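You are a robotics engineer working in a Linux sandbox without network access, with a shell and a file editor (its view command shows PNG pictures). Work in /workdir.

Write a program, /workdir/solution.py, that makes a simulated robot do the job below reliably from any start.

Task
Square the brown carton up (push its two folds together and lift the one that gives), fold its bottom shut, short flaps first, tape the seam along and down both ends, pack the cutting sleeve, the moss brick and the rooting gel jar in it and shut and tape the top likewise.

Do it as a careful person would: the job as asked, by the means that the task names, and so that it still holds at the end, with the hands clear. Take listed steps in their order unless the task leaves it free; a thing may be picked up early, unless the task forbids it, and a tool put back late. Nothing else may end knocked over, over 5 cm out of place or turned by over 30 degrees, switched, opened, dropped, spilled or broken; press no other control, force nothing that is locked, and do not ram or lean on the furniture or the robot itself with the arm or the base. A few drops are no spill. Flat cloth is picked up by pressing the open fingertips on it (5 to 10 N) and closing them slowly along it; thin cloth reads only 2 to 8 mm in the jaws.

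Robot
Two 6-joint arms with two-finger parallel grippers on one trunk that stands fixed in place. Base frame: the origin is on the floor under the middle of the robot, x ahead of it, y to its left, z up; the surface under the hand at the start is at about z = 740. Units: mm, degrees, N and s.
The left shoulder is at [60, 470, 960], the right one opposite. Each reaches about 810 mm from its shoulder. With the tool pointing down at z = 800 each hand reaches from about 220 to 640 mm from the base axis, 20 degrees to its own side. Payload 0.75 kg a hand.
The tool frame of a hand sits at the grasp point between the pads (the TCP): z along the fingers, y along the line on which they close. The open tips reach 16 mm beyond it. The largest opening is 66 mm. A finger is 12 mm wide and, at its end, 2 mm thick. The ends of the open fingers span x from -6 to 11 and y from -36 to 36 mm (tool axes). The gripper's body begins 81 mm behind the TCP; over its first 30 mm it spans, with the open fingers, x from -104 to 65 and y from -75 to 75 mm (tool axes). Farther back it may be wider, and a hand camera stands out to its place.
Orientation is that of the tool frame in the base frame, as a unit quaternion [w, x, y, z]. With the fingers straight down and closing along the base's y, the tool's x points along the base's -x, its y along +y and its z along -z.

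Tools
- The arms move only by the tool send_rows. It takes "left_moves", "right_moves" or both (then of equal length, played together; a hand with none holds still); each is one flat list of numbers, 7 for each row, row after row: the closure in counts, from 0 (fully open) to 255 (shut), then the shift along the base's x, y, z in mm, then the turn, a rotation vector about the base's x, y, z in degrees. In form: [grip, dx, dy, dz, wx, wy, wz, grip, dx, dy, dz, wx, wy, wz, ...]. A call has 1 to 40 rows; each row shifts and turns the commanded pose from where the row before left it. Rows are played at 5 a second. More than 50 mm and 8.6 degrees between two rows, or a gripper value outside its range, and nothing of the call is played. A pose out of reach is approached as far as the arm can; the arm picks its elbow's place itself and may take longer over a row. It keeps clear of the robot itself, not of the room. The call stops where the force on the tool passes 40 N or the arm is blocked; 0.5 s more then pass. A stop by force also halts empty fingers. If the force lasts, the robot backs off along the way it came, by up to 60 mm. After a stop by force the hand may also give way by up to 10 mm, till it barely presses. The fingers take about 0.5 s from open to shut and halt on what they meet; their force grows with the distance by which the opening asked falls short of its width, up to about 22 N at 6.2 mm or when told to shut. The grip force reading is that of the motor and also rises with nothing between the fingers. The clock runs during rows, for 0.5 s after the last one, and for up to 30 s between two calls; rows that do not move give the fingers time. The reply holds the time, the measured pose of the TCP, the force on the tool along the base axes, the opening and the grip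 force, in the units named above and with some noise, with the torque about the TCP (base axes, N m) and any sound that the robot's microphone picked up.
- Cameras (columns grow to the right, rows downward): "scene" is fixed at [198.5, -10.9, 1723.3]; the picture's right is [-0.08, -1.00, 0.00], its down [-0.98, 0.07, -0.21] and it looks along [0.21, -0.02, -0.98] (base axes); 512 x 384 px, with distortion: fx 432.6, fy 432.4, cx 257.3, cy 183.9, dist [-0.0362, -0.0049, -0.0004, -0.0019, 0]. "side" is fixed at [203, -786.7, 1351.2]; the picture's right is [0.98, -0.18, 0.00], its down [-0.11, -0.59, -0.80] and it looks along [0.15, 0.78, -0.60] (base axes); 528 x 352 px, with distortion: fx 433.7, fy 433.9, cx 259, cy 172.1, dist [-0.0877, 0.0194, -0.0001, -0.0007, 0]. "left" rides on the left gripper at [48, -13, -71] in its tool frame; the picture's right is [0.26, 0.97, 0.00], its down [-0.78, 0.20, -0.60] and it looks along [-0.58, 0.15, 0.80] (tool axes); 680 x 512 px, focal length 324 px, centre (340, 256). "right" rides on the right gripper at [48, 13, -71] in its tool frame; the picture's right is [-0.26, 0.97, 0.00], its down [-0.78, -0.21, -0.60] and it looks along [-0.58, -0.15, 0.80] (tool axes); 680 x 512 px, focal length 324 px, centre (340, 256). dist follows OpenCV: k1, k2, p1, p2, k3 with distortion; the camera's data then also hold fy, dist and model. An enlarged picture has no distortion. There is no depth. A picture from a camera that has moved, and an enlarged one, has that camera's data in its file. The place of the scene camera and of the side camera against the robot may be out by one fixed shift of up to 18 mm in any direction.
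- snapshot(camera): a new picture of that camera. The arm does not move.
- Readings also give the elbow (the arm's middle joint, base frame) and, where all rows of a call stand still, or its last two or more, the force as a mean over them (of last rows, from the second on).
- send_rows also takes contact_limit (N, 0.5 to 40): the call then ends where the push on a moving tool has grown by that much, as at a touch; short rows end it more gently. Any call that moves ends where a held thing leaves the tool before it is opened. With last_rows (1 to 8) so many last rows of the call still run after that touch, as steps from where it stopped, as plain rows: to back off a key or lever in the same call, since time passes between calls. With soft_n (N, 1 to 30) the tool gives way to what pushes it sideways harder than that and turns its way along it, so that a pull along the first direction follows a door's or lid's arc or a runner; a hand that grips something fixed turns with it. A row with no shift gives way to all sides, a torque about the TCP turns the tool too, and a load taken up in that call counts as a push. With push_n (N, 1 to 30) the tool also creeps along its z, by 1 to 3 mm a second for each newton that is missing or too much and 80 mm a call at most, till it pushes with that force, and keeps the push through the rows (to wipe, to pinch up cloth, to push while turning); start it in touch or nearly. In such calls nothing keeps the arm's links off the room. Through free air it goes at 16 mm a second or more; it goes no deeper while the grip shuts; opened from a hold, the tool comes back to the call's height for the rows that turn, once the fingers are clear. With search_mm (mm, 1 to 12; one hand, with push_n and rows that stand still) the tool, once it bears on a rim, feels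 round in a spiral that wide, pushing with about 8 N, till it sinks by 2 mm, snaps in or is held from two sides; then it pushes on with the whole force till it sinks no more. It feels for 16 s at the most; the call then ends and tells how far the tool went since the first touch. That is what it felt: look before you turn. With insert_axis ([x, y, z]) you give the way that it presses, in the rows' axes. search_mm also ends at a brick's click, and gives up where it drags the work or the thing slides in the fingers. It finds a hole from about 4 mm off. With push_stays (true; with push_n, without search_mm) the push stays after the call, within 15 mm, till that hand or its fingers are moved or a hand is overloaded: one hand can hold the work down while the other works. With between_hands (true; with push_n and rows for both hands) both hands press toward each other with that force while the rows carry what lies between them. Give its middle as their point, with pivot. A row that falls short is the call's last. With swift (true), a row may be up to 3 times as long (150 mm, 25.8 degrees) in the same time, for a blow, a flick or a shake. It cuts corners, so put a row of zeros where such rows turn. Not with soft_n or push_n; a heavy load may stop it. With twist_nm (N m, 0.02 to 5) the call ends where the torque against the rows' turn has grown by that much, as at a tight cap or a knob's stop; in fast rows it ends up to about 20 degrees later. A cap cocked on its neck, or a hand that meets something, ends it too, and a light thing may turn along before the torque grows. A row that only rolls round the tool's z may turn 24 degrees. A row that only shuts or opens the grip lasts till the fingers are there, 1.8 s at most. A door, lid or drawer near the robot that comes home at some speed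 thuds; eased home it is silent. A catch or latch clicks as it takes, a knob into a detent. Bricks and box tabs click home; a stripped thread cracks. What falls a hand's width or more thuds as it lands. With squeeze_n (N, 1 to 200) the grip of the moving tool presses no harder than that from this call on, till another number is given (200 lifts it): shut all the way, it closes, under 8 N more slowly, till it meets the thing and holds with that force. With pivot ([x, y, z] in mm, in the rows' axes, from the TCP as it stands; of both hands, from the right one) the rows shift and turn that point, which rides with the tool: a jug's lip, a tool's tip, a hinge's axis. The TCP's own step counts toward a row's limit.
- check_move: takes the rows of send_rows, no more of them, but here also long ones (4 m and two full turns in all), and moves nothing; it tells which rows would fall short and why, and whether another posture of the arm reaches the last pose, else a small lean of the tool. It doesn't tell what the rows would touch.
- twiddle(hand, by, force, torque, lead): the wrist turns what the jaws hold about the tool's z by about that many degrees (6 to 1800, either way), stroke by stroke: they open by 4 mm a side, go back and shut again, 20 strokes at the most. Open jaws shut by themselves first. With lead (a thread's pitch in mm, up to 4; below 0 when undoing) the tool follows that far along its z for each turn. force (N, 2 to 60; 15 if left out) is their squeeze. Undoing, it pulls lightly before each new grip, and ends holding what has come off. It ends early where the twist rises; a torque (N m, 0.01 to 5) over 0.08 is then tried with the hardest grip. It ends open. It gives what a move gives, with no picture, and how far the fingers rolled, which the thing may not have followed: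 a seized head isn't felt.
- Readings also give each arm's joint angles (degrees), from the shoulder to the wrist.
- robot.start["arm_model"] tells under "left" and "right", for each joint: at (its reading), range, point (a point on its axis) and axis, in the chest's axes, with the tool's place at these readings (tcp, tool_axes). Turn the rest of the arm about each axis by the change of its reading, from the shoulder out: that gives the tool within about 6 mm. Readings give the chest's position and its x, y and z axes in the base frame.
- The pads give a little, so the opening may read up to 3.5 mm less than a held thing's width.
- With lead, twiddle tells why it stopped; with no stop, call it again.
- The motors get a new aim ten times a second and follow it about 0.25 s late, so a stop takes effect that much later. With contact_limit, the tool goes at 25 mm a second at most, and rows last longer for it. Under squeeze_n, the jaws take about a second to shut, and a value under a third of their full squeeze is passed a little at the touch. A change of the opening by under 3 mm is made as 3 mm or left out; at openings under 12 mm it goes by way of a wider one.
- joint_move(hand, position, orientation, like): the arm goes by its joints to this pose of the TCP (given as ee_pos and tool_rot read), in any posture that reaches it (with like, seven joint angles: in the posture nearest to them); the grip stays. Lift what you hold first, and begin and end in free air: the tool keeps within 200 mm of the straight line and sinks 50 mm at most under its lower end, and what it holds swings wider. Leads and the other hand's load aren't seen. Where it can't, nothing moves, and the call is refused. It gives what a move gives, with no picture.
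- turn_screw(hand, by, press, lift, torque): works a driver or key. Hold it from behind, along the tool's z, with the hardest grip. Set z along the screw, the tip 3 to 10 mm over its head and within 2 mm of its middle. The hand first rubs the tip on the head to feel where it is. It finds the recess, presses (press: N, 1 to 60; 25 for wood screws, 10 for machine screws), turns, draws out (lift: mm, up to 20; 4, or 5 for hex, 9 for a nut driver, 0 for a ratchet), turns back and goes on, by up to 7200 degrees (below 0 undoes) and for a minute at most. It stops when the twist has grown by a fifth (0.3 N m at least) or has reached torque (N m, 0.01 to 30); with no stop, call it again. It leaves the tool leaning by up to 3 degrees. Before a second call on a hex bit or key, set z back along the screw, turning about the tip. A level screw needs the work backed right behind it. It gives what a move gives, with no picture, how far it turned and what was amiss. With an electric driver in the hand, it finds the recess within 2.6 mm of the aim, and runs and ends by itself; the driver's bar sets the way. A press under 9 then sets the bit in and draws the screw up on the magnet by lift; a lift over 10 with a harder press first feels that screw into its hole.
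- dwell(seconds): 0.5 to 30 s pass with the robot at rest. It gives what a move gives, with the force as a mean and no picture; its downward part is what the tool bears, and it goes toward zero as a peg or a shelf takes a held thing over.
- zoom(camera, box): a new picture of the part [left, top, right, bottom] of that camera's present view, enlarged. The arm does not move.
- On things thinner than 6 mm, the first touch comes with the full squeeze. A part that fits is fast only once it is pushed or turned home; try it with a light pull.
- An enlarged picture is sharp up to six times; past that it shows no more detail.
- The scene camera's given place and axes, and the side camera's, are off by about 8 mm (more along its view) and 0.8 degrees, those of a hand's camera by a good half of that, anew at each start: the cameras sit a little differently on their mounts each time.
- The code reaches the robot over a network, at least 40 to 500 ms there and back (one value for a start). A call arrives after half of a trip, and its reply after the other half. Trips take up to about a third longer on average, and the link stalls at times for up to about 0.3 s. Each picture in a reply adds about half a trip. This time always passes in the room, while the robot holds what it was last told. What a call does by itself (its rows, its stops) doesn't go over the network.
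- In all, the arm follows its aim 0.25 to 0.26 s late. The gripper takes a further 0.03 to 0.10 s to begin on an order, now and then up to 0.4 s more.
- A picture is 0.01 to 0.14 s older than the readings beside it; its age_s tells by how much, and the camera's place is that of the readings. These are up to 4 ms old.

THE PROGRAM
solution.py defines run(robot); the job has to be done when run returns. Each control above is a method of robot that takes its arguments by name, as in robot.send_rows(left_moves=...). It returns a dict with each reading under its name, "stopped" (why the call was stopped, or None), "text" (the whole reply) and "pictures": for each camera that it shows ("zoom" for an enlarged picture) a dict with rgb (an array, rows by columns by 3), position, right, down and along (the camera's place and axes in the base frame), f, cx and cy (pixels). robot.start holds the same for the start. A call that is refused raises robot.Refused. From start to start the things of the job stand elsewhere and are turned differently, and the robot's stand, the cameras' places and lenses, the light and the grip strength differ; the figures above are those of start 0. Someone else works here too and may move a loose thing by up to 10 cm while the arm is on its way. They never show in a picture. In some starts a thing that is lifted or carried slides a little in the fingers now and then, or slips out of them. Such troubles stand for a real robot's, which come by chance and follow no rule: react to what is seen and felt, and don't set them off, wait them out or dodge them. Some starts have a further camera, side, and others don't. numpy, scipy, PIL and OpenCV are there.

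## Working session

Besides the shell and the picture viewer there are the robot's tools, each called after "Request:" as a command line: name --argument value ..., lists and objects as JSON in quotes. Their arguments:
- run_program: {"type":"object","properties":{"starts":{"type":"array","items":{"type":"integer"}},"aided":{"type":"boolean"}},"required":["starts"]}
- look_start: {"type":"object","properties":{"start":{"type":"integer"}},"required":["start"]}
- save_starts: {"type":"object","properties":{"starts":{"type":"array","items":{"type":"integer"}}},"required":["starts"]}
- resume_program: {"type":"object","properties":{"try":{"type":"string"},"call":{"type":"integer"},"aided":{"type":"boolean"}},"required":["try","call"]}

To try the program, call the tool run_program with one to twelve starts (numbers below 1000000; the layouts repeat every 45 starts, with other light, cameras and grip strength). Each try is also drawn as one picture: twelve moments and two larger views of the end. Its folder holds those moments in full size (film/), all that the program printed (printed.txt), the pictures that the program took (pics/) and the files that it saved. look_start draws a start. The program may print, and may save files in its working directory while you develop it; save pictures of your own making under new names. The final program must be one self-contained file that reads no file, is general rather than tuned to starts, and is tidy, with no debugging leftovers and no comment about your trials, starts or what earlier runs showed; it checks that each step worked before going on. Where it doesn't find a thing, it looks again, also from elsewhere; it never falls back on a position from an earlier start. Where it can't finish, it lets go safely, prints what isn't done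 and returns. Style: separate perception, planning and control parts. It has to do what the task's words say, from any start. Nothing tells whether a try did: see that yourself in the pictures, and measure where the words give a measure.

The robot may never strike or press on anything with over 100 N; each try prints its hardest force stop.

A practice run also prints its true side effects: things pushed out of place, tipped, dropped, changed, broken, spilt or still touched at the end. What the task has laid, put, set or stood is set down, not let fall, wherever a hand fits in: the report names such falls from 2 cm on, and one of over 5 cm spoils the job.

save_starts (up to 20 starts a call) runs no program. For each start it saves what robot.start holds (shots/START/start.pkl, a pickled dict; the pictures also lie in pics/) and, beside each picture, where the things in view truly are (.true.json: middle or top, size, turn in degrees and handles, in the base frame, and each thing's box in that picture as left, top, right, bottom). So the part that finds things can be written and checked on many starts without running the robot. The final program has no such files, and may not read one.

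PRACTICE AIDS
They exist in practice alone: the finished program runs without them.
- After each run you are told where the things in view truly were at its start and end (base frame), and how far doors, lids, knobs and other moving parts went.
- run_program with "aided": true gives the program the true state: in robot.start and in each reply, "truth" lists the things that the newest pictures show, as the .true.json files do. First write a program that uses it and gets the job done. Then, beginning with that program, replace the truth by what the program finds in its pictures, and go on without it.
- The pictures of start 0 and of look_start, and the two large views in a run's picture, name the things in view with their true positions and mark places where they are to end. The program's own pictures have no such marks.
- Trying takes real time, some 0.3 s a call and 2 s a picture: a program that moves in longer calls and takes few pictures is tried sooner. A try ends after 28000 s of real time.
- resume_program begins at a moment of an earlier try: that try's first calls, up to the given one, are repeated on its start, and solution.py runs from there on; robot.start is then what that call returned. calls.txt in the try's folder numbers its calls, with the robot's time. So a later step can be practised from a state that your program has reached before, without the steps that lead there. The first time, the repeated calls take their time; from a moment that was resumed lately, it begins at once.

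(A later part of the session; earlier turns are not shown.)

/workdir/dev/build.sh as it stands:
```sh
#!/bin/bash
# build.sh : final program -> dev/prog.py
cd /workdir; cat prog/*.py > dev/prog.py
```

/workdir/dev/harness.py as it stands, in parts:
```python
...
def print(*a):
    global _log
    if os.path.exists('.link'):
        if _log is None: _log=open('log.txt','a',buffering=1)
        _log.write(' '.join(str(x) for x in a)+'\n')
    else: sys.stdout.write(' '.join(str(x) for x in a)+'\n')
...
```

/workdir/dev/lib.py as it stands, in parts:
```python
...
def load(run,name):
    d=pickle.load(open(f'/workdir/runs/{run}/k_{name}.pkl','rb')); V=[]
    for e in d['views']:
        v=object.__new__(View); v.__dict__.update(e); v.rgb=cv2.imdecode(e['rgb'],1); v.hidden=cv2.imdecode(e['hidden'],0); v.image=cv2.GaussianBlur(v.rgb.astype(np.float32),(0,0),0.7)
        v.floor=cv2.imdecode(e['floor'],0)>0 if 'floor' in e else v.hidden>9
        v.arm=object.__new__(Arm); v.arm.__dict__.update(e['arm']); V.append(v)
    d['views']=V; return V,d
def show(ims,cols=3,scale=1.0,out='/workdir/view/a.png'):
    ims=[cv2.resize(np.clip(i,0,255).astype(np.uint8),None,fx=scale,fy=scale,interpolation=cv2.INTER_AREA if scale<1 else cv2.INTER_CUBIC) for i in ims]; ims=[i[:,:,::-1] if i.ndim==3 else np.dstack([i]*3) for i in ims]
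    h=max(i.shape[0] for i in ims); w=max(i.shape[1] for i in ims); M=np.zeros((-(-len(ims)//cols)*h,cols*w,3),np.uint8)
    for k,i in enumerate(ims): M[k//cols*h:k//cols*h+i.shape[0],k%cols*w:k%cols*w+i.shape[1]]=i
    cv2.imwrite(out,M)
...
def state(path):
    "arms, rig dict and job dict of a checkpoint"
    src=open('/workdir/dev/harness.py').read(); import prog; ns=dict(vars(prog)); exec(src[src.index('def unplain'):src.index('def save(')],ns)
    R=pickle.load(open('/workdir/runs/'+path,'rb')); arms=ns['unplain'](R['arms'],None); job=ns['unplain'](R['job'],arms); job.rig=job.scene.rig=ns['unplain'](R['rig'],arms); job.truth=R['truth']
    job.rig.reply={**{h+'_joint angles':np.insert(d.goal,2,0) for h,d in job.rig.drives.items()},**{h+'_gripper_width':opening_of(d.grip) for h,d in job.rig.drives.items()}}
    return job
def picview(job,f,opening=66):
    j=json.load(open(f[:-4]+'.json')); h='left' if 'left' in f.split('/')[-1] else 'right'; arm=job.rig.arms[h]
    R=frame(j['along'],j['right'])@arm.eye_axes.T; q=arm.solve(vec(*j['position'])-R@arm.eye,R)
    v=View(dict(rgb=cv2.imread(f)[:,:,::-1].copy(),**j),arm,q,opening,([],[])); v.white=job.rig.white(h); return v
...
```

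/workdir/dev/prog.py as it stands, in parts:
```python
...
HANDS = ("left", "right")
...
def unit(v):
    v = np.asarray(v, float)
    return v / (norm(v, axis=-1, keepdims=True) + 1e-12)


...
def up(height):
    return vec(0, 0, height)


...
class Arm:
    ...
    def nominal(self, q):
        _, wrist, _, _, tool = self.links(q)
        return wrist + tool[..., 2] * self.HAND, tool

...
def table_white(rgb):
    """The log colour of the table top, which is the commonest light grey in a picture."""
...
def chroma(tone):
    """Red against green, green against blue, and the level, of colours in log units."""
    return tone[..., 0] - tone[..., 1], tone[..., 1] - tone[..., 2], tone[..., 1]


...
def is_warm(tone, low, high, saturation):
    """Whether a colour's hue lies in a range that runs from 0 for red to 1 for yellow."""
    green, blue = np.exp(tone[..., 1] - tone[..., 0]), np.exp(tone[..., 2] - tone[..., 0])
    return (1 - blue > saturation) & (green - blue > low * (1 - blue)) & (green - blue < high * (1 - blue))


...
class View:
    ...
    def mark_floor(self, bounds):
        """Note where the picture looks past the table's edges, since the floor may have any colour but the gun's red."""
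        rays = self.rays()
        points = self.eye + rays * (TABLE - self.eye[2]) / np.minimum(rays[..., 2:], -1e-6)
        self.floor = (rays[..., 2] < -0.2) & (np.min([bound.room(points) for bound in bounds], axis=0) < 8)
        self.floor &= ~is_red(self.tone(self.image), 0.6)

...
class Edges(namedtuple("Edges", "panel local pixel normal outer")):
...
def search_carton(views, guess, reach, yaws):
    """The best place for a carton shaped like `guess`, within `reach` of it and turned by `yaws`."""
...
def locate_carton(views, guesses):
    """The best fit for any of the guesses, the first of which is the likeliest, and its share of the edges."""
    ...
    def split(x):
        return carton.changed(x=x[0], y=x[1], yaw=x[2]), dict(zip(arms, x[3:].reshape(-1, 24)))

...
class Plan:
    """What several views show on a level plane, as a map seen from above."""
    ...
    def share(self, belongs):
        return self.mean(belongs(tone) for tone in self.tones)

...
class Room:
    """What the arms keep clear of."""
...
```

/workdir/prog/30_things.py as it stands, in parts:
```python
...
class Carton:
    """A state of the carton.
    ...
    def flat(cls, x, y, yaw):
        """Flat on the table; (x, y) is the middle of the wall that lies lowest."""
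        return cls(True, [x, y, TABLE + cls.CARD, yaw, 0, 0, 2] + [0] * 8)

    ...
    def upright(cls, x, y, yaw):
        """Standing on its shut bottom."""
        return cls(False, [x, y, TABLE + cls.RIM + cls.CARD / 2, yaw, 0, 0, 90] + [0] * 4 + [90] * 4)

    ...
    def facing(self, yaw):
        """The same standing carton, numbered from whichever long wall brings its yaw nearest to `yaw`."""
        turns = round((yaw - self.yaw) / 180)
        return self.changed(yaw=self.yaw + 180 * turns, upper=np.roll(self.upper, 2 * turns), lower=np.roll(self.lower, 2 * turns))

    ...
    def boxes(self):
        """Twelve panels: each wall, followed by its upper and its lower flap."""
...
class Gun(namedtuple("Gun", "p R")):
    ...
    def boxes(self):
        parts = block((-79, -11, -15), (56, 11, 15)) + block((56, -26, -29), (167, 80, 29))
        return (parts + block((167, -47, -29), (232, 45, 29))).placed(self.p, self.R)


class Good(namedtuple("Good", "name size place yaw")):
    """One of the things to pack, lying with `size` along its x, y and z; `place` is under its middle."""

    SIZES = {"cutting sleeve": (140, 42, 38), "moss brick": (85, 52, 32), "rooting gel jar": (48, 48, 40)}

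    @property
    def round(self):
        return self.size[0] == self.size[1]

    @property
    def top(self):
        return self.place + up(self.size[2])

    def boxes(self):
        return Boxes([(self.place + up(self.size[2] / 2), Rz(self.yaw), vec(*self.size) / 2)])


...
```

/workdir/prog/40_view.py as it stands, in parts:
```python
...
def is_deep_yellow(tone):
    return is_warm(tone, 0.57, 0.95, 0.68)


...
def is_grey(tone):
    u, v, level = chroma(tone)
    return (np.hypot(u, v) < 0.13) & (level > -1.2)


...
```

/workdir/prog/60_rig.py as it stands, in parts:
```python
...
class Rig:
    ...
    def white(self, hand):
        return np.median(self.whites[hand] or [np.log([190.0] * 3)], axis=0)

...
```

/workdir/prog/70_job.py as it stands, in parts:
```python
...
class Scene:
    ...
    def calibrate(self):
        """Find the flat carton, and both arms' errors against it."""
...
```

```bash
cd /workdir; for s in 108 110 111 113; do echo == $s; cat runs/121_start$s/printed.txt; ls runs/121_start$s/pics/*.png | wc -l; ls runs/121_start$s/pics/*.png | xargs -n1 basename | tr '\n' ' '; echo; done; ls runs/121_start108
```

```text
== 108
Trying to put the goods aside: stopped in row 6 (left hand): the held thing left the tool; the commanded pose is now the measured one.
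Trying to pack the rooting gel jar: the rooting gel jar is not between the fingers.
238
000_left.png 000_right.png 000_scene.png 000_side.png 005_left.png 009_right.png 014_left.png 016_left.png 019_left.png 021_left.png 023_left.png 026_left.png 028_left.png 031_left.png 034_left.png 036_left.png 039_left.png 041_left.png 043_left.png 047_left.png 051_right.png 054_right.png 056_right.png 059_right.png 063_right.png 065_right.png 068_right.png 070_right.png 073_right.png 075_right.png 078_right.png 080_right.png 083_right.png 085_right.png 089_left.png 091_right.png 095_left.png 097_left.png 099_left.png 101_left.png 104_left.png 106_left.png 110_right.png 112_right.png 114_right.png 117_right.png 119_right.png 124_left.png 140_left.png 143_left.png 159_left.png 162_left.png 180_left.png 182_right.png 184_left.png 186_left.png 190_left.png 206_left.png 215_left.png 217_right.png 225_left.png 226_right.png 229_left.png 231_right.png 238_left.png 239_right.png 266_left.png 268_right.png 273_right.png 286_left.png 288_right.png 294_left.png 295_right.png 299_left.png 301_right.png 307_left.png 308_right.png 315_left.png 317_right.png 323_left.png 324_right.png 328_left.png 330_right.png 336_left.png 337_right.png 341_left.png 343_right.png 349_left.png 350_right.png 356_left.png 358_right.png 363_left.png 364_right.png 367_left.png 370_right.png 376_left.png 377_right.png 380_left.png 382_right.png 389_right.png 404_left.png 411_left.png 416_left.png 419_left.png 433_left.png 435_right.png 437_right.png 444_left.png 445_right.png 448_left.png 450_right.png 456_left.png 457_right.png 461_left.png 463_right.png 468_left.png 469_right.png 472_left.png 474_right.png 480_left.png 481_right.png 485_left.png 487_right.png 489_right.png 491_right.png 497_right.png 511_left.png 517_left.png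 522_left.png 526_left.png 540_left.png 542_right.png 544_right.png 550_left.png 551_right.png 555_left.png 557_right.png 563_left.png 564_right.png 568_left.png 570_right.png 576_left.png 577_right.png 582_left.png 584_right.png 590_left.png 591_right.png 594_left.png 596_right.png 598_right.png 603_left.png 614_right.png 619_left.png 621_right.png 623_left.png 625_left.png 627_right.png 632_left.png 645_right.png 650_left.png 652_right.png 654_left.png 656_left.png 658_right.png 663_left.png 678_left.png 680_right.png 682_left.png 685_left.png 693_left.png 695_right.png 701_left.png 702_right.png 707_left.png 709_right.png 715_left.png 716_right.png 720_left.png 722_right.png 728_left.png 729_right.png 732_left.png 734_right.png 740_left.png 741_right.png 747_left.png 749_right.png 755_left.png 756_right.png 759_left.png 761_right.png 767_left.png 768_right.png 771_left.png 773_right.png 779_right.png 796_left.png 802_left.png 807_left.png 811_left.png 825_left.png 827_right.png 829_right.png 835_left.png 836_right.png 839_left.png 841_right.png 847_left.png 848_right.png 851_left.png 853_right.png 860_left.png 861_right.png 864_left.png 866_right.png 872_left.png 873_right.png 876_left.png 878_right.png 880_right.png 882_right.png 886_right.png 901_left.png 907_left.png 912_left.png 917_left.png 931_left.png 933_right.png 935_right.png 937_right.png 943_right.png 959_left.png 964_left.png 967_left.png 972_left.png 987_left.png 989_right.png 991_right.png 
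== 110
Trying to put the goods aside: the rooting gel jar is not between the fingers.
Trying to tape the seam: stopped in row 5 (right hand): the held thing left the tool; the commanded pose is now the measured one.
238
000_left.png 000_right.png 000_scene.png 000_side.png 005_left.png 009_right.png 014_left.png 016_left.png 019_left.png 021_left.png 024_left.png 026_left.png 028_left.png 031_left.png 033_left.png 036_left.png 038_left.png 041_left.png 045_left.png 047_left.png 053_right.png 055_right.png 058_right.png 060_right.png 063_right.png 065_right.png 068_right.png 070_right.png 073_right.png 075_right.png 078_right.png 080_right.png 083_right.png 085_right.png 090_left.png 092_right.png 096_left.png 098_left.png 100_left.png 103_left.png 105_left.png 107_left.png 111_right.png 113_right.png 116_right.png 118_right.png 122_right.png 126_left.png 143_left.png 149_left.png 166_left.png 172_left.png 186_left.png 189_right.png 191_left.png 193_left.png 197_left.png 217_left.png 226_left.png 228_right.png 236_left.png 237_right.png 240_left.png 242_right.png 249_left.png 250_right.png 274_left.png 276_right.png 283_right.png 293_left.png 295_right.png 302_left.png 303_right.png 309_left.png 311_right.png 318_left.png 319_right.png 322_left.png 324_right.png 331_left.png 332_right.png 335_left.png 337_right.png 342_left.png 343_right.png 349_left.png 351_right.png 355_left.png 356_right.png 359_left.png 362_right.png 368_left.png 369_right.png 372_left.png 374_right.png 381_right.png 397_left.png 399_right.png 403_right.png 405_right.png 407_right.png 409_right.png 412_right.png 415_right.png 434_left.png 436_right.png 443_right.png 460_left.png 466_left.png 469_left.png 484_left.png 486_right.png 488_right.png 494_left.png 495_right.png 499_left.png 501_right.png 507_left.png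 508_right.png 511_left.png 513_right.png 520_left.png 521_right.png 524_left.png 526_right.png 532_left.png 533_right.png 536_left.png 538_right.png 540_right.png 543_right.png 547_right.png 562_left.png 568_left.png 572_left.png 577_left.png 591_left.png 594_right.png 596_right.png 600_left.png 601_right.png 604_left.png 606_right.png 612_left.png 613_right.png 617_left.png 620_right.png 626_left.png 627_right.png 631_left.png 633_right.png 639_left.png 640_right.png 643_left.png 646_right.png 648_right.png 653_left.png 666_right.png 671_left.png 673_right.png 675_left.png 677_left.png 679_right.png 682_left.png 695_right.png 700_left.png 702_right.png 704_left.png 706_left.png 708_right.png 713_left.png 725_right.png 731_left.png 733_right.png 735_left.png 737_left.png 743_left.png 744_right.png 747_left.png 749_right.png 755_left.png 756_right.png 763_left.png 765_right.png 772_left.png 773_right.png 776_left.png 778_right.png 784_left.png 785_right.png 788_left.png 790_right.png 796_left.png 797_right.png 803_left.png 805_right.png 810_left.png 811_right.png 814_left.png 816_right.png 822_left.png 823_right.png 826_left.png 828_right.png 832_right.png 847_left.png 853_left.png 857_left.png 860_left.png 874_left.png 876_right.png 878_right.png 883_left.png 884_right.png 887_left.png 889_right.png 893_left.png 894_right.png 897_left.png 899_right.png 905_left.png 906_right.png 909_left.png 911_right.png 918_left.png 919_right.png 922_left.png 924_right.png 926_right.png 928_right.png 932_right.png 947_left.png 953_left.png 956_left.png 961_left.png 975_left.png 977_right.png 979_right.png 
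== 111
Trying to turn the carton: the carton is not where it was.
Trying to turn the carton: the carton is not where it was.
Trying to turn the carton: the carton is not where it was.
235
000_left.png 000_right.png 000_scene.png 000_side.png 005_left.png 009_right.png 013_left.png 016_left.png 019_left.png 021_left.png 024_left.png 026_left.png 029_left.png 031_left.png 034_left.png 037_left.png 040_left.png 042_left.png 045_left.png 049_left.png 053_right.png 056_right.png 058_right.png 061_right.png 064_right.png 067_right.png 070_right.png 073_right.png 075_right.png 078_right.png 080_right.png 082_right.png 086_right.png 090_right.png 094_left.png 096_right.png 099_left.png 102_left.png 104_left.png 106_left.png 108_left.png 111_left.png 114_right.png 116_right.png 119_right.png 121_right.png 123_right.png 127_left.png 146_left.png 151_left.png 166_left.png 169_left.png 183_left.png 191_left.png 192_right.png 196_left.png 198_right.png 206_left.png 207_right.png 210_left.png 212_right.png 218_left.png 219_right.png 243_left.png 245_right.png 252_right.png 267_left.png 269_right.png 275_left.png 277_right.png 280_left.png 282_right.png 287_left.png 288_right.png 294_left.png 296_right.png 302_left.png 303_right.png 306_left.png 308_right.png 315_left.png 316_right.png 322_left.png 324_right.png 332_left.png 334_right.png 341_left.png 342_right.png 348_left.png 350_right.png 356_left.png 357_right.png 363_left.png 365_right.png 374_left.png 376_right.png 382_left.png 383_right.png 387_left.png 389_right.png 395_right.png 406_left.png 412_left.png 416_left.png 419_left.png 433_left.png 435_right.png 438_right.png 443_left.png 444_right.png 447_left.png 449_right.png 455_left.png 456_right.png 463_left.png 465_right.png 473_left.png 475_right.png 481_left.png 482_right.png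 486_left.png 488_right.png 494_left.png 495_right.png 498_left.png 500_right.png 502_right.png 504_right.png 511_right.png 523_left.png 529_left.png 534_left.png 538_left.png 552_left.png 554_right.png 557_right.png 562_left.png 563_right.png 566_left.png 568_right.png 574_left.png 575_right.png 579_left.png 582_right.png 586_left.png 587_right.png 591_left.png 593_right.png 598_left.png 599_right.png 602_left.png 605_right.png 607_right.png 609_left.png 623_right.png 628_left.png 630_right.png 632_left.png 634_left.png 636_right.png 641_left.png 650_right.png 655_left.png 657_right.png 659_left.png 661_left.png 663_right.png 666_left.png 677_right.png 683_left.png 685_right.png 687_left.png 689_left.png 695_left.png 696_right.png 699_left.png 701_right.png 706_left.png 707_right.png 713_left.png 715_right.png 721_left.png 722_right.png 725_left.png 727_right.png 731_left.png 732_right.png 735_left.png 737_right.png 742_left.png 743_right.png 749_left.png 751_right.png 757_left.png 758_right.png 761_left.png 763_right.png 769_left.png 770_right.png 773_left.png 775_right.png 779_right.png 790_left.png 796_left.png 800_left.png 804_left.png 818_left.png 820_right.png 822_right.png 828_left.png 829_right.png 832_left.png 834_right.png 840_left.png 841_right.png 844_left.png 846_right.png 852_left.png 853_right.png 856_left.png 859_right.png 865_left.png 866_right.png 869_left.png 871_right.png 873_right.png 875_right.png 879_right.png 889_left.png 893_left.png 895_left.png 898_left.png 912_left.png 914_right.png 916_right.png 
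== 113
221
000_left.png 000_right.png 000_scene.png 000_side.png 005_left.png 009_right.png 014_left.png 016_left.png 018_left.png 021_left.png 023_left.png 026_left.png 028_left.png 031_left.png 033_left.png 036_left.png 040_left.png 043_left.png 045_left.png 047_left.png 053_right.png 055_right.png 058_right.png 060_right.png 063_right.png 065_right.png 068_right.png 070_right.png 073_right.png 075_right.png 078_right.png 080_right.png 083_right.png 086_right.png 090_left.png 092_right.png 096_left.png 098_left.png 100_left.png 102_left.png 105_left.png 107_left.png 111_right.png 113_right.png 115_right.png 118_right.png 121_right.png 126_left.png 142_left.png 147_left.png 163_left.png 166_left.png 184_left.png 192_left.png 193_right.png 196_left.png 198_right.png 205_left.png 206_right.png 233_left.png 235_right.png 240_right.png 255_left.png 258_right.png 262_left.png 263_right.png 270_left.png 272_right.png 278_left.png 279_right.png 283_left.png 285_right.png 289_left.png 290_right.png 294_left.png 296_right.png 302_left.png 303_right.png 310_left.png 312_right.png 317_left.png 318_right.png 321_left.png 324_right.png 330_left.png 331_right.png 334_left.png 337_right.png 341_right.png 355_left.png 360_left.png 364_left.png 367_left.png 382_left.png 384_right.png 386_right.png 392_left.png 393_right.png 396_left.png 398_right.png 405_left.png 406_right.png 409_left.png 411_right.png 417_left.png 418_right.png 422_left.png 424_right.png 430_left.png 431_right.png 434_left.png 436_right.png 438_right.png 441_right.png 446_right.png 458_left.png 464_left.png 470_left.png 473_left.png 487_left.png 489_right.png 491_right.png 497_left.png 498_right.png 501_left.png 504_right.png 510_left.png 511_right.png 515_left.png 517_right.png 522_left.png 523_right.png 528_left.png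 530_right.png 534_left.png 535_right.png 538_left.png 540_right.png 542_right.png 546_left.png 561_right.png 566_left.png 568_right.png 570_left.png 572_left.png 574_right.png 577_left.png 591_right.png 596_left.png 598_right.png 600_left.png 602_left.png 604_right.png 609_left.png 617_right.png 622_left.png 625_right.png 627_left.png 629_left.png 635_left.png 636_right.png 639_left.png 641_right.png 647_left.png 648_right.png 653_left.png 655_right.png 661_left.png 662_right.png 665_left.png 667_right.png 673_left.png 674_right.png 677_left.png 679_right.png 685_left.png 686_right.png 692_left.png 694_right.png 697_left.png 698_right.png 701_left.png 703_right.png 709_left.png 710_right.png 714_left.png 716_right.png 720_right.png 732_left.png 737_left.png 741_left.png 746_left.png 761_left.png 763_right.png 765_right.png 771_left.png 772_right.png 775_left.png 777_right.png 784_left.png 785_right.png 788_left.png 790_right.png 796_left.png 797_right.png 800_left.png 802_right.png 808_left.png 809_right.png 812_left.png 814_right.png 816_right.png 818_right.png 822_right.png 835_left.png 839_left.png 843_left.png 848_left.png 863_left.png 865_right.png 867_right.png 
calls.txt
film
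film.png
pics
printed.txt
solution.py
```

View /workdir/runs/121_start108/film.png

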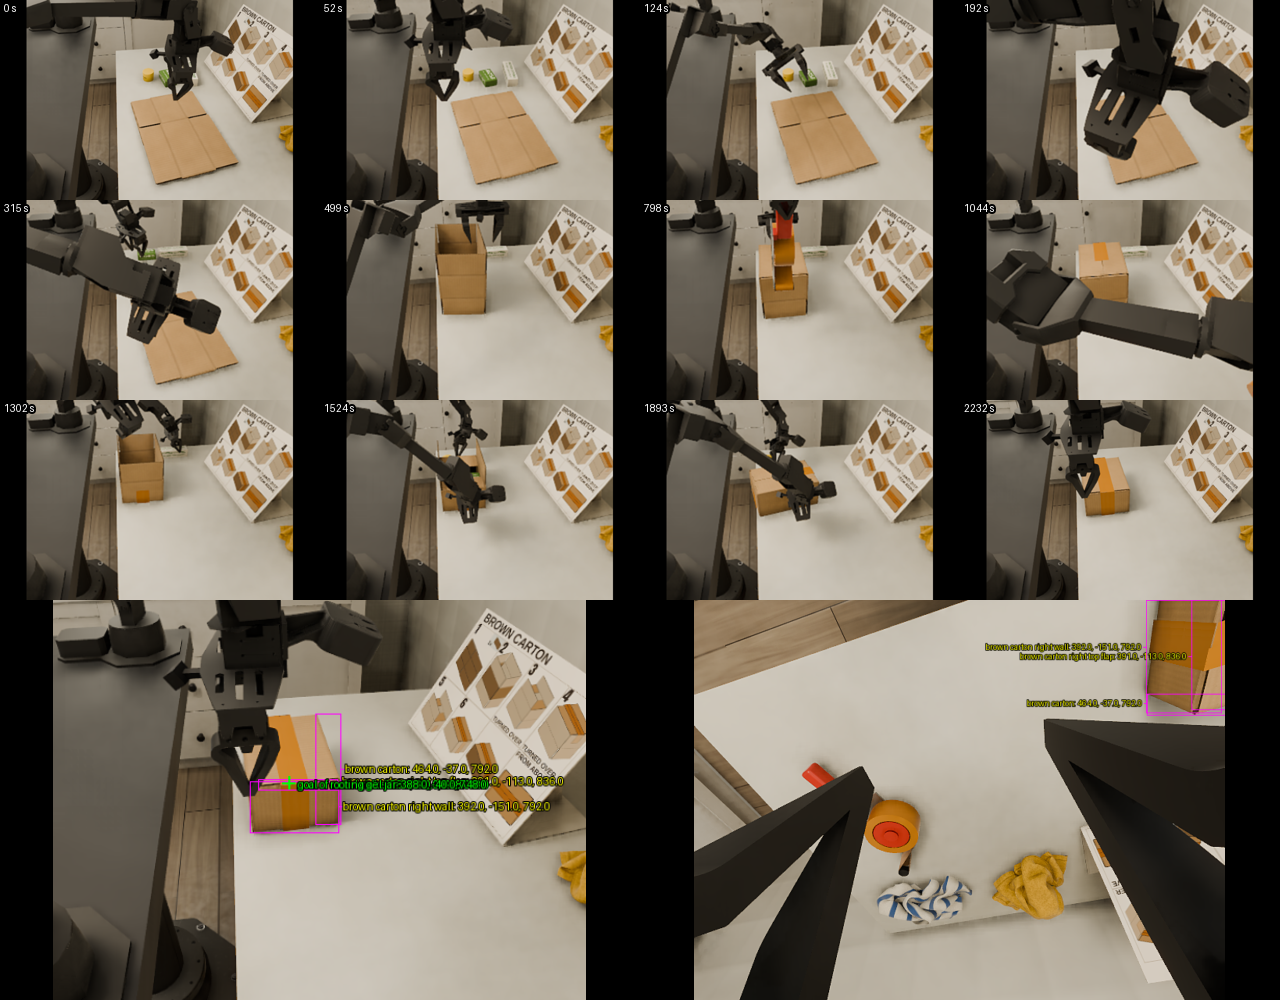

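```bash
cd /workdir && python - <<'E'
import cv2,numpy as np
L=[(108,'663_left'),(108,'682_left'),(108,'685_left'),(110,'735_left'),(111,'687_left'),(113,'627_left')]
ims=[]
for s,n in L:
    im=cv2.imread(f'runs/121_start{s}/pics/{n}.png'); im=cv2.resize(im,(476,358),interpolation=cv2.INTER_AREA); cv2.putText(im,f'{s} {n}',(5,20),0,0.7,(0,0,255),2); ims.append(im)
cv2.imwrite('view/pack_checks.png',np.vstack([np.hstack(ims[:3]),np.hstack(ims[3:])]))
E
```

```text
(no output)
```

View /workdir/view/pack_checks.png

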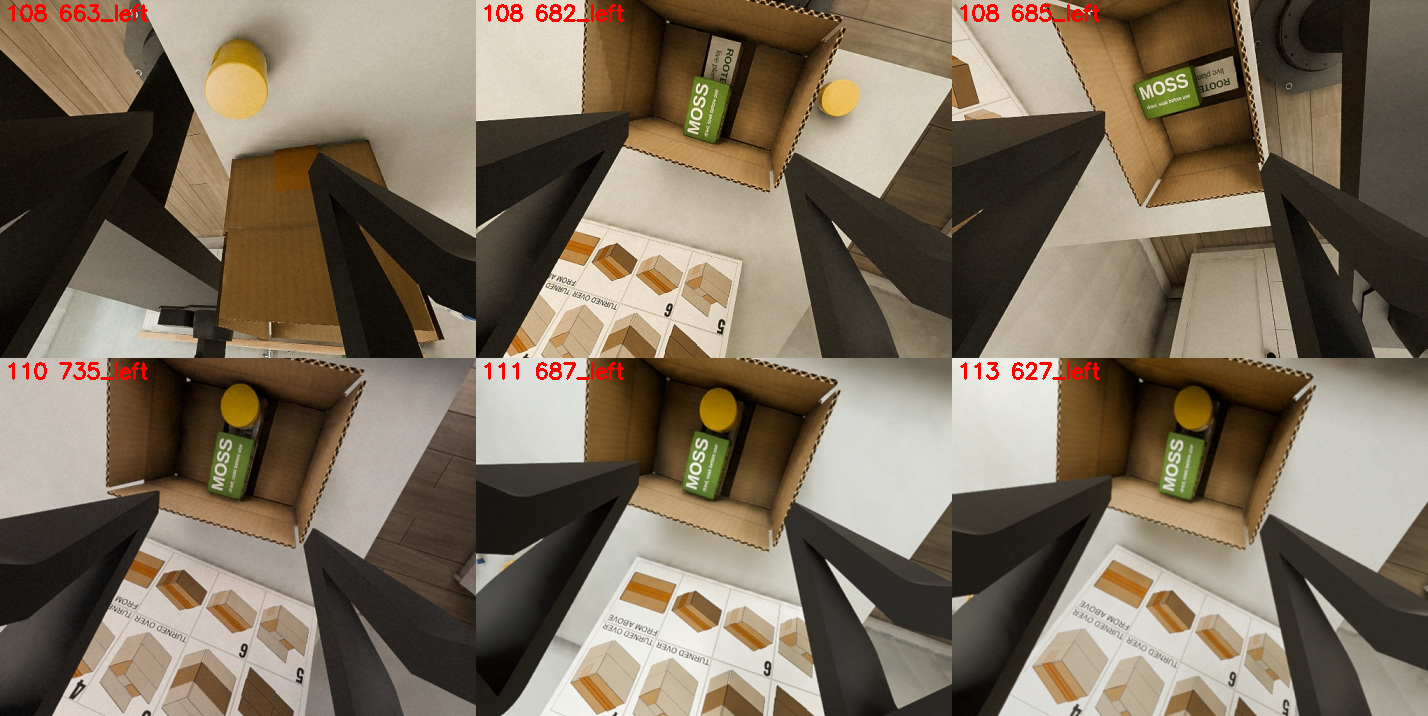

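```bash
cd /workdir && cat runs/121_start108/pics/682_left.json | head -c 900; echo; cat dev/lib.py | head -60; ls runs | grep -E "^1(07|11|13|19|20)_" | wc -l; for d in runs/107_start45 runs/113_start24 runs/119_start38 runs/120_start91; do ls $d/pics 2>/dev/null | wc -l; done; df -h /workdir | tail -1
```

```text
{"position": [363.1, 100.4, 1144.2], "right": [-0.2835, 0.944, -0.1686], "down": [0.8803, 0.326, 0.3447], "along": [0.3804, -0.0507, -0.9234], "f": 324.0, "cx": 340.0, "cy": 256.0, "age_s": 0.046}
import sys,pickle,time,glob,os; sys.path.insert(0,'/workdir/dev')
from prog import *
np.set_printoptions(precision=1,suppress=True,linewidth=200)
def load(run,name):
    d=pickle.load(open(f'/workdir/runs/{run}/k_{name}.pkl','rb')); V=[]
    for e in d['views']:
        v=object.__new__(View); v.__dict__.update(e); v.rgb=cv2.imdecode(e['rgb'],1); v.hidden=cv2.imdecode(e['hidden'],0); v.image=cv2.GaussianBlur(v.rgb.astype(np.float32),(0,0),0.7)
        v.floor=cv2.imdecode(e['floor'],0)>0 if 'floor' in e else v.hidden>9
        v.arm=object.__new__(Arm); v.arm.__dict__.update(e['arm']); V.append(v)
    d['views']=V; return V,d
def show(ims,cols=3,scale=1.0,out='/workdir/view/a.png'):
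    ims=[cv2.resize(np.clip(i,0,255).astype(np.uint8),None,fx=scale,fy=scale,interpolation=cv2.INTER_AREA if scale<1 else cv2.INTER_CUBIC) for i in ims]; ims=[i[:,:,::-1] if i.ndim==3 else np.dstack([i]*3) for i in ims]
    h=max(i.shape[0] for i in ims); w=max(i.shape[1] for i in ims); M=np.zeros((-(-len(ims)//cols)*h,cols*w,3),np.uint8)
    for k,i in enumerate(ims): M[k//cols*h:k//cols*h+i.shape[0],k%cols*w:k%cols*w+i.shape[1]]=i
    cv2.imwrite(out,M)
def dots(im,uv,col=(0,0,255),r=1):
    for u in np.reshape(uv,(-1,2)):
        if np.abs(u).max()<5000: cv2.circle(im,(int(u[0]*16+.5),int(u[1]*16+.5)),int(r*16),col,-1,cv2.LINE_AA,4)
    return im
import json
def state(path):
    "arms, rig dict and job dict of a checkpoint"
    src=open('/workdir/dev/harness.py').read(); import prog; ns=dict(vars(prog)); exec(src[src.index('def unplain'):src.index('def save(')],ns)
    R=pickle.load(open('/workdir/runs/'+path,'rb')); arms=ns['unplain'](R['arms'],None); job=ns['unplain'](R['job'],arms); job.rig=job.scene.rig=ns['unplain'](R['rig'],arms); job.truth=R['truth']
    job.rig.reply={**{h+'_joint angles':np.insert(d.goal,2,0) for h,d in job.rig.drives.items()},**{h+'_gripper_width':opening_of(d.grip) for h,d in job.rig.drives.items()}}
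    return job
def picview(job,f,opening=66):
    j=json.load(open(f[:-4]+'.json')); h='left' if 'left' in f.split('/')[-1] else 'right'; arm=job.rig.arms[h]
    R=frame(j['along'],j['right'])@arm.eye_axes.T; q=arm.solve(vec(*j['position'])-R@arm.eye,R)
    v=View(dict(rgb=cv2.imread(f)[:,:,::-1].copy(),**j),arm,q,opening,([],[])); v.white=job.rig.white(h); return v
def overlay(v,carton,col=(0,0,255)):
    im=v.rgb.copy(); e=visible_edges(carton.boxes(),v,6); return dots(im,e.pixel,col,1.2)
56
592
596
536
536
/dev/vda        252G   20G   62G  25% /
```

```bash
cd /workdir/dev && cat > mk_pk.py <<'E'
from lib import *
import re,copy
def num(f): return int(re.search(r'k_.(\d+)',f).group(1))
out=[]
for d in sorted(glob.glob('/workdir/runs/1*_start*')):
    run=d.split('/')[-1]
    if int(run.split('_')[0]) not in (107,111,113,119,120): continue
    L=open(d+'/log.txt').read(); m=re.search(r'## pack the goods call (\d+)',L); e=re.search(r'## fold the top shut call (\d+)',L)
    if not m or not e: continue
    a,b=int(m.group(1)),int(e.group(1)); job=state(run+'/st_05.pkl')
    P=sorted(glob.glob(d+'/pics/*_left.json')+glob.glob(d+'/pics/*_right.json'),key=lambda f:int(f.split('/')[-1].split('_')[0])); J=[json.load(open(f)) for f in P]
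    for f in [f for f in sorted(glob.glob(d+'/k_o*.pkl'),key=num) if a<num(f)<=b]:
        V,D=load(run,f.split('k_')[-1][:-4]); v=V[1]; p,R=v.arm.nominal(v.q); pos=p+R@v.arm.eye
        idx=[i for i,j in enumerate(J) if 'right' in P[i].split('/')[-1] and norm(pos-j['position'])<2 and np.array_equal(cv2.imread(P[i][:-5]+'.png')[:,:,::-1],v.rgb)]
        if not idx: print('no match',run,f); continue
        i=idx[0]; c=Carton(*D['est'])
        nxt=P[i+1:i+3]
        if not all('left' in n.split('/')[-1] for n in nxt): continue
        W=[picview(job,n[:-5]+'.png') for n in nxt]
        el=[np.degrees(np.arcsin(unit(w.eye-c.centre)[2])) for w in W]
        if min(el)<64: continue
        T=D['truth']; inside={k:(bool(abs(T[k]['centre'][1]-c.centre[1])<105 and abs(T[k]['centre'][0]-c.centre[0])<80),T[k]['tilt']) for k in Good.SIZES}
        out.append(dict(run=run,files=[n[:-5]+'.png' for n in nxt],carton=D['est'],inside=inside))
pickle.dump(out,open('pk.pkl','wb')); print(len(out))
E
time python mk_pk.py
```

```text
162
real	0m28.413s
user	0m16.845s
sys	0m1.271s
```

```bash
cd /workdir/dev && cat > cal_pics.py <<'E'
"calibrate an unaided run offline from its pictures"
from lib import *
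def recal(run):
    job=state('120_start91/st_05.pkl'); rig=job.rig
    for a in rig.arms.values(): a.errors=np.zeros(24)
    P=sorted([f for f in glob.glob(f'/workdir/runs/{run}/pics/*.png') if not f.split('/')[-1].startswith('000')],key=lambda f:int(f.split('/')[-1].split('_')[0]))
    V=[picview(job,f) for f in P[:30]]
    for h in HANDS:
        rig.whites[h]=[w for w in (table_white(v.rgb) for v in V if v.arm.hand==h) if np.isfinite(w).all()]
    for v in V: v.white=rig.white(v.arm.hand); v.mark_floor(Room().edges)
    c=search_carton(V[:2],Carton.flat(420,-150,-90),200,(-40,-20,0,20,40)); c,sh=calibrate(V,c); print(run,'cal',np.median(sh).round(2))
    return job,P
if __name__=='__main__':
    D=pickle.load(open('pk.pkl','rb')); extra=[]
    for run,sets in (('121_start108',[(619,621,623,625,1),(650,652,654,656,2),(678,680,682,685,2)]),('121_start110',[(731,733,735,737,3)]),('121_start111',[(683,685,687,689,3)]),('121_start113',[(622,625,627,629,3)])):
        job,P=recal(run); f=lambda n,h:f'/workdir/runs/{run}/pics/{n:03d}_{h}.png'
        for a,b,c,d,k in sets:
            ct,sh=locate_carton([picview(job,f(a,'left')),picview(job,f(b,'right'))],[Carton.upright(375,30,90)]); print(ct.state[:7],round(sh,2))
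            extra.append(dict(run=run,files=[f(c,'left'),f(d,'left')],carton=(ct.lying,ct.state),inside={n:(i<k,0) for i,n in enumerate(Good.SIZES)},errors=job.rig.arms['left'].errors,whites=job.rig.whites['left']))
    pickle.dump([d for d in D if not d['run'].startswith('121')]+extra,open('pk.pkl','wb'))
E
time python cal_pics.py
cat > pk_base.py <<'E'
from lib import *
D=pickle.load(open('/workdir/dev/pk.pkl','rb')); _J={}
def views_of(d):
    if d['run'] not in _J:
        j=state(('120_start91' if 'errors' in d else d['run'])+'/st_05.pkl')
        if 'errors' in d: j.rig.arms['left'].errors=d['errors']; j.rig.whites['left']=d['whites']
        _J[d['run']]=j
    return [picview(_J[d['run']],f) for f in d['files']],Carton(*d['carton'])
E
cat > t_pk2.py <<'E'
from pk_base import *
R={n:([],[]) for n in Good.SIZES}
for d in D:
    views,carton=views_of(d)
    if carton.lying: continue
    plan = Plan(views, carton.centre, 130, carton.boxes())
    inside = (np.abs((plan.points - carton.centre) @ carton.R)[..., :2] < (Carton.LONG / 2 - 6, Carton.SHORT / 2 - 6)).all(axis=-1)
    for name in Good.SIZES:
        colour = plan.share({"cutting sleeve": is_grey, "moss brick": is_green}.get(name, is_deep_yellow))
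        R[name][d['inside'][name][0]].append((round(np.count_nonzero(inside & (colour > 0.4))*4/np.prod(Good.SIZES[name][:2]),2),d['run'],sum(x[0] for x in d['inside'].values())))
for n,(neg,pos) in R.items():
    print(n,len(neg),len(pos)); print(' neg',sorted(neg)[::-1][:8]); print(' pos',sorted(p for p in pos if p[2]==list(Good.SIZES).index(n)+1)[:6])
E
time python t_pk2.py
```

```text
121_start108 cal 0.96
[380.4  30.5 793.2  91.1  -0.1  -0.5  89. ] 0.77
[380.5  30.7 793.7  91.1  -0.2  -0.4  88.9] 0.76
[380.5  30.9 793.6  91.1  -0.1  -0.4  88.9] 0.74
121_start110 cal 0.95
[370.4  31.  792.9  92.1  -0.2  -0.1  89.4] 0.71
121_start111 cal 0.94
[372.4  31.9 792.8  90.2  -0.2  -0.4  90.5] 0.72
121_start113 cal 0.96
[370.1  31.  793.3  91.4  -0.1  -0.2  89.9] 0.72
cutting sleeve 2 166
 neg [(np.float64(0.0), '120_start102', 0), (np.float64(0.0), '111_start12', 0)]
 pos [(np.float64(0.47), '119_start40', 1), (np.float64(0.49), '113_start24', 1), (np.float64(0.49), '119_start79', 1), (np.float64(0.5), '107_start50', 1), (np.float64(0.5), '113_start27', 1), (np.float64(0.5), '120_start100', 1)]
moss brick 56 112
 neg [(np.float64(0.02), '120_start94', 1), (np.float64(0.02), '119_start38', 1), (np.float64(0.02), '113_start31', 1), (np.float64(0.01), '120_start96', 1), (np.float64(0.01), '120_start93', 1), (np.float64(0.01), '119_start40', 1), (np.float64(0.01), '113_start29', 1), (np.float64(0.01), '111_start9', 1)]
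 pos [(np.float64(0.62), '111_start22', 2), (np.float64(1.0), '119_start82', 2), (np.float64(1.01), '120_start91', 2), (np.float64(1.02), '119_start43', 2), (np.float64(1.03), '113_start27', 2), (np.float64(1.03), '121_start108', 2)]
rooting gel jar 112 56
 neg [(np.float64(0.81), '107_start50', 2), (np.float64(0.8), '121_start108', 2), (np.float64(0.76), '113_start24', 2), (np.float64(0.73), '121_start108', 1), (np.float64(0.67), '121_start108', 2), (np.float64(0.52), '113_start29', 2), (np.float64(0.44), '113_start24', 1), (np.float64(0.44), '107_start50', 1)]
 pos [(np.float64(0.79), '111_start22', 3), (np.float64(1.11), '111_start14', 3), (np.float64(1.11), '111_start23', 3), (np.float64(1.11), '120_start100', 3), (np.float64(1.16), '111_start20', 3), (np.float64(1.17), '107_start53', 3)]
real	0m35.361s
user	0m40.496s
sys	0m0.492s

real	0m14.379s
user	0m13.832s
sys	0m0.699s
```

```bash
cd /workdir/dev && cat > t_pk3.py <<'E'
from pk_base import *
C=[]
for d in D:
    views,carton=views_of(d)
    if carton.lying or d['run']=='111_start22': continue
    plan = Plan(views, carton.centre+up(20), 130, carton.boxes())
    loc=((plan.points - carton.centre) @ carton.facing(90).R)[..., :2]
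    inside = (np.abs(loc) < (Carton.LONG / 2 - 6, Carton.SHORT / 2 - 6)).all(axis=-1)
    C.append(dict(run=d['run'],k=sum(x[0] for x in d['inside'].values()),jar=d['inside']['rooting gel jar'],tones=[t.astype(np.float16) for t in plan.tones],shown=[(s>0)&inside for s in plan.shown],loc=loc.astype(np.float16)))
pickle.dump(C,open('pk_c.pkl','wb'))
ims=[]
for c in C:
    if (c['run'],c['k']) in (('107_start50',2),('121_start108',2),('113_start24',2),('107_start50',3),('113_start24',3),('120_start100',3),('111_start14',3),('111_start23',3)):
        for t,s in zip(c['tones'],c['shown']): ims.append((np.exp(t.astype(np.float32))*230*s[...,None])[25:106,8:122])
show(ims,6,2.2)
for c in C:
    if c['k']==3 and not c['jar'][1]>20 and c['run'][-1] in '04':
        t,s=c['tones'][0].astype(np.float32),c['shown'][0]; j=norm(c['loc']-(0,45),axis=-1)<14; card=s&(np.abs(c['loc'][...,0])>45)
        print(c['run'],'jar',np.array(chroma(np.median(t[j&s],0))).round(2).tolist(),'card',np.array(chroma(np.median(t[card],0))).round(2).tolist())
E
python t_pk3.py | sed -E 's/([0-9]\.[0-9]{2})[0-9]+/\1/g'
```

```text
107_start50 jar [0.31, 3.14, -0.58] card [0.37, 0.79, -1.57]
111_start14 jar [0.30, 3.23, -0.56] card [0.36, 0.62, -1.45]
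111_start20 jar [0.28, 3.13, -0.67] card [0.34, 0.57, -1.64]
113_start24 jar [0.33, 2.61, -0.99] card [0.40, 0.99, -1.88]
113_start30 jar [0.34, 2.88, -0.75] card [0.38, 0.82, -1.66]
113_start34 jar [0.31, 3.08, -0.73] card [0.34, 0.67, -1.64]
119_start40 jar [0.36, 2.53, -1.0] card [0.41, 0.92, -1.83]
119_start44 jar [0.31, 2.99, -0.73] card [0.36, 0.73, -1.55]
119_start90 jar [0.25, 3.14, -0.41] card [0.31, 0.55, -1.42]
120_start94 jar [0.34, 2.57, -0.87] card [0.37, 0.75, -1.95]
121_start110 jar [0.27, 3.00, -0.46] card [0.33, 0.5, -1.57]
```

View /workdir/view/a.png

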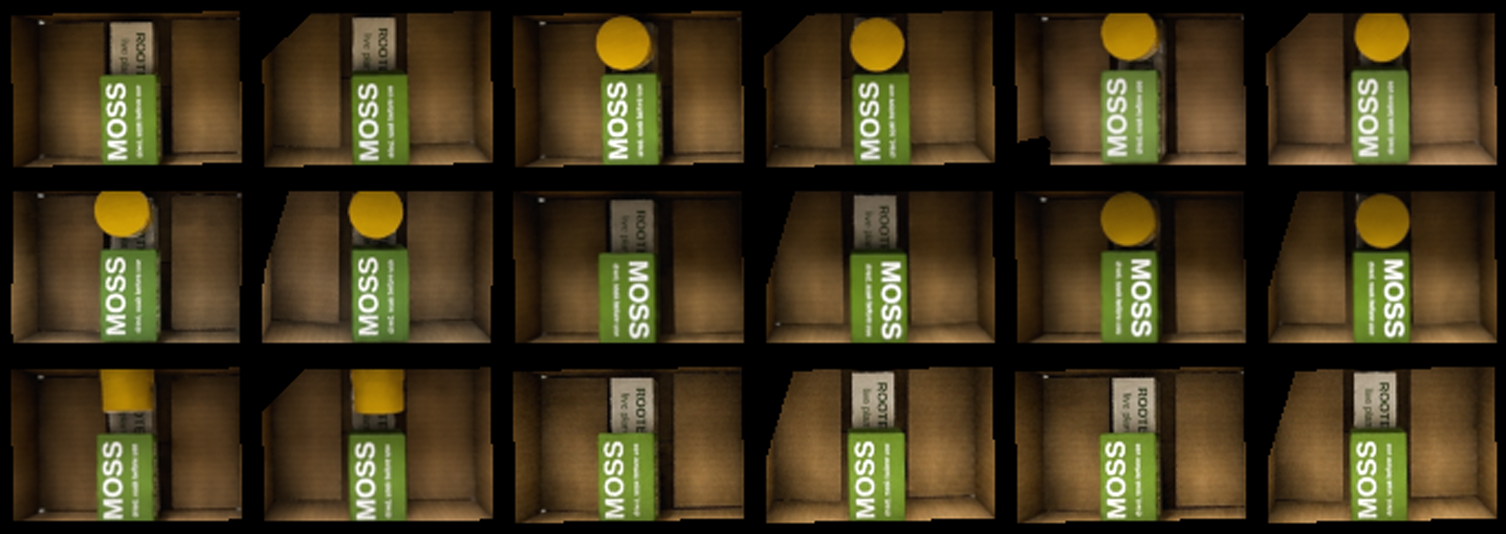

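```bash
cd /workdir/dev && cat > t_pk4.py <<'E'
from lib import *
C=pickle.load(open('pk_c.pkl','rb'))
for sat in (0.68,0.75,0.8,0.83,0.86,0.9):
    R=([],[])
    for c in C:
        n=sum(s*1.0 for s in c['shown']); col=sum(is_warm(t.astype(np.float32),0.57,0.95,sat)*s for t,s in zip(c['tones'],c['shown']))/np.maximum(n,1)
        R[c['jar'][0]].append(round(np.count_nonzero(col>0.4)*4/48/48,2))
    print(sat,'neg',sorted(R[0])[::-1][:5],'pos',sorted(R[1])[:5])
E
python t_pk4.py | sed 's/np.float64//g'; grep -n "is_deep_yellow" ../prog/*.py
```

```text
0.68 neg [(0.91), (0.9), (0.89), (0.82), (0.76)] pos [(0.9), (0.91), (0.93), (0.93), (0.96)]
0.75 neg [(0.23), (0.18), (0.18), (0.14), (0.1)] pos [(0.85), (0.88), (0.9), (0.9), (0.9)]
0.8 neg [(0.05), (0.04), (0.02), (0.01), (0.01)] pos [(0.77), (0.83), (0.85), (0.86), (0.87)]
0.83 neg [(0.01), (0.0), (0.0), (0.0), (0.0)] pos [(0.64), (0.81), (0.82), (0.83), (0.83)]
0.86 neg [(0.0), (0.0), (0.0), (0.0), (0.0)] pos [(0.55), (0.77), (0.79), (0.79), (0.79)]
0.9 neg [(0.0), (0.0), (0.0), (0.0), (0.0)] pos [(0.47), (0.7), (0.72), (0.73), (0.73)]
../prog/40_view.py:58:def is_deep_yellow(tone):
../prog/44_goods.py:116:    colour = plan.share({"cutting sleeve": is_grey, "moss brick": is_green}.get(name, is_deep_yellow))
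```

```bash
cd /workdir && sed -i 's/return is_warm(tone, 0.57, 0.95, 0.68)/return is_warm(tone, 0.57, 0.95, 0.83)/' prog/40_view.py && dev/build.sh && cd dev && python t_pk2.py | sed 's/np.float64//g' | cut -c1-260 && cat > t_pk5.py <<'E'
from lib import *
C=pickle.load(open('pk_c.pkl','rb')); R=[]
for c in C:
    n=sum(s*1.0 for s in c['shown']); col=sum(is_grey(t.astype(np.float32))*s for t,s in zip(c['tones'],c['shown']))/np.maximum(n,1)
    R.append(round(float(np.count_nonzero((col>0.4)&(np.abs(c['loc'][...,0])>40))*4/140/42),2))
print('grey beside the goods',sorted(R)[::-1][:6])
E
python t_pk5.py
cat > ../tools/verify.py <<'E'
"montage for unaided runs: bottom tape from both ends, contents, top tape from both ends"
import sys,glob,json,cv2,numpy as np
rows=[]
for d in sorted(glob.glob(f'/workdir/runs/{sys.argv[1]}_start*'),key=lambda d:int(d.split('start')[-1])):
    P=sorted([f for f in glob.glob(d+'/pics/*.json') if not f.split('/')[-1].startswith('000')],key=lambda f:int(f.split('/')[-1].split('_')[0])); J=[json.load(open(f)) for f in P]
    left=['left' in f.split('/')[-1] for f in P]; pos=np.array([j['position'] for j in J])
    def el(i,t): v=pos[i]-t; return np.degrees(np.arctan2(v[2],np.hypot(*v[:2]))),np.linalg.norm(v)
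    def check(i,z):
        e,r=el(i,np.array([388,-128,z])); return not left[i] and 28<e<52 and r<350 and pos[i][1]<-250 and not left[i-1] and left[i-2]
    tops=[i for i in range(40,len(P)-1) if left[i] and left[i+1] and el(i,np.array([375,30,793]))[0]>68 and el(i+1,np.array([375,30,793]))[0]>64 and 300<el(i,np.array([375,30,793]))[1]<410 and i>len(P)*0.5 and not left[i-1] and pos[i][2]<1190]
    first=tops[0] if tops else len(P)
    b=[i for i in range(60,first) if check(i,902)]; t=[i for i in range(first,len(P)) if check(i,828)]
    def crop(i,target,half):
        j=J[i]; v=np.array(target)-j['position']; z=v@j['along']; u=np.array([v@j['right'],v@j['down']])/z*j['f']+(340,256); s=half/z*j['f']
        M=np.array([[130/s,0,130-u[0]*130/s],[0,130/s,115-u[1]*130/s]]); return cv2.warpAffine(cv2.imread(P[i][:-5]+'.png'),M,(260,230),flags=cv2.INTER_CUBIC)
    blank=np.zeros((230,260,3),np.uint8)
    row=[crop(b[-1]-k,(388,-42,890),165) if b else blank for k in (2,1)]+[crop(tops[-1],(375,30,800),150) if tops else blank]+[crop(t[-1]-k,(388,-42,815),165) if t else blank for k in (2,1)]
    row=np.hstack(row); cv2.putText(row,d.split('start')[-1],(4,22),0,0.8,(0,0,255),2); rows.append(row)
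for k in range(0,len(rows),6): cv2.imwrite(f'/workdir/view/verify{k//6}.png',np.vstack(rows[k:k+6]))
E
python ../tools/verify.py 121
```

```text
cutting sleeve 2 166
 neg [((0.0), '120_start102', 0), ((0.0), '111_start12', 0)]
 pos [((0.47), '119_start40', 1), ((0.49), '113_start24', 1), ((0.49), '119_start79', 1), ((0.5), '107_start50', 1), ((0.5), '113_start27', 1), ((0.5), '120_start100', 1)]
moss brick 56 112
 neg [((0.02), '120_start94', 1), ((0.02), '119_start38', 1), ((0.02), '113_start31', 1), ((0.01), '120_start96', 1), ((0.01), '120_start93', 1), ((0.01), '119_start40', 1), ((0.01), '113_start29', 1), ((0.01), '111_start9', 1)]
 pos [((0.62), '111_start22', 2), ((1.0), '119_start82', 2), ((1.01), '120_start91', 2), ((1.02), '119_start43', 2), ((1.03), '113_start27', 2), ((1.03), '121_start108', 2)]
rooting gel jar 112 56
 neg [((0.01), '121_start108', 2), ((0.0), '121_start108', 2), ((0.0), '121_start108', 1), ((0.0), '120_start99', 2), ((0.0), '120_start99', 1), ((0.0), '120_start98', 2), ((0.0), '120_start98', 1), ((0.0), '120_start97', 2)]
 pos [((0.47), '111_start22', 3), ((0.82), '119_start38', 3), ((0.99), '120_start100', 3), ((1.01), '111_start23', 3), ((1.02), '120_start94', 3), ((1.05), '113_start31', 3)]
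grey beside the goods [0.01, 0.01, 0.01, 0.0, 0.0, 0.0]
```

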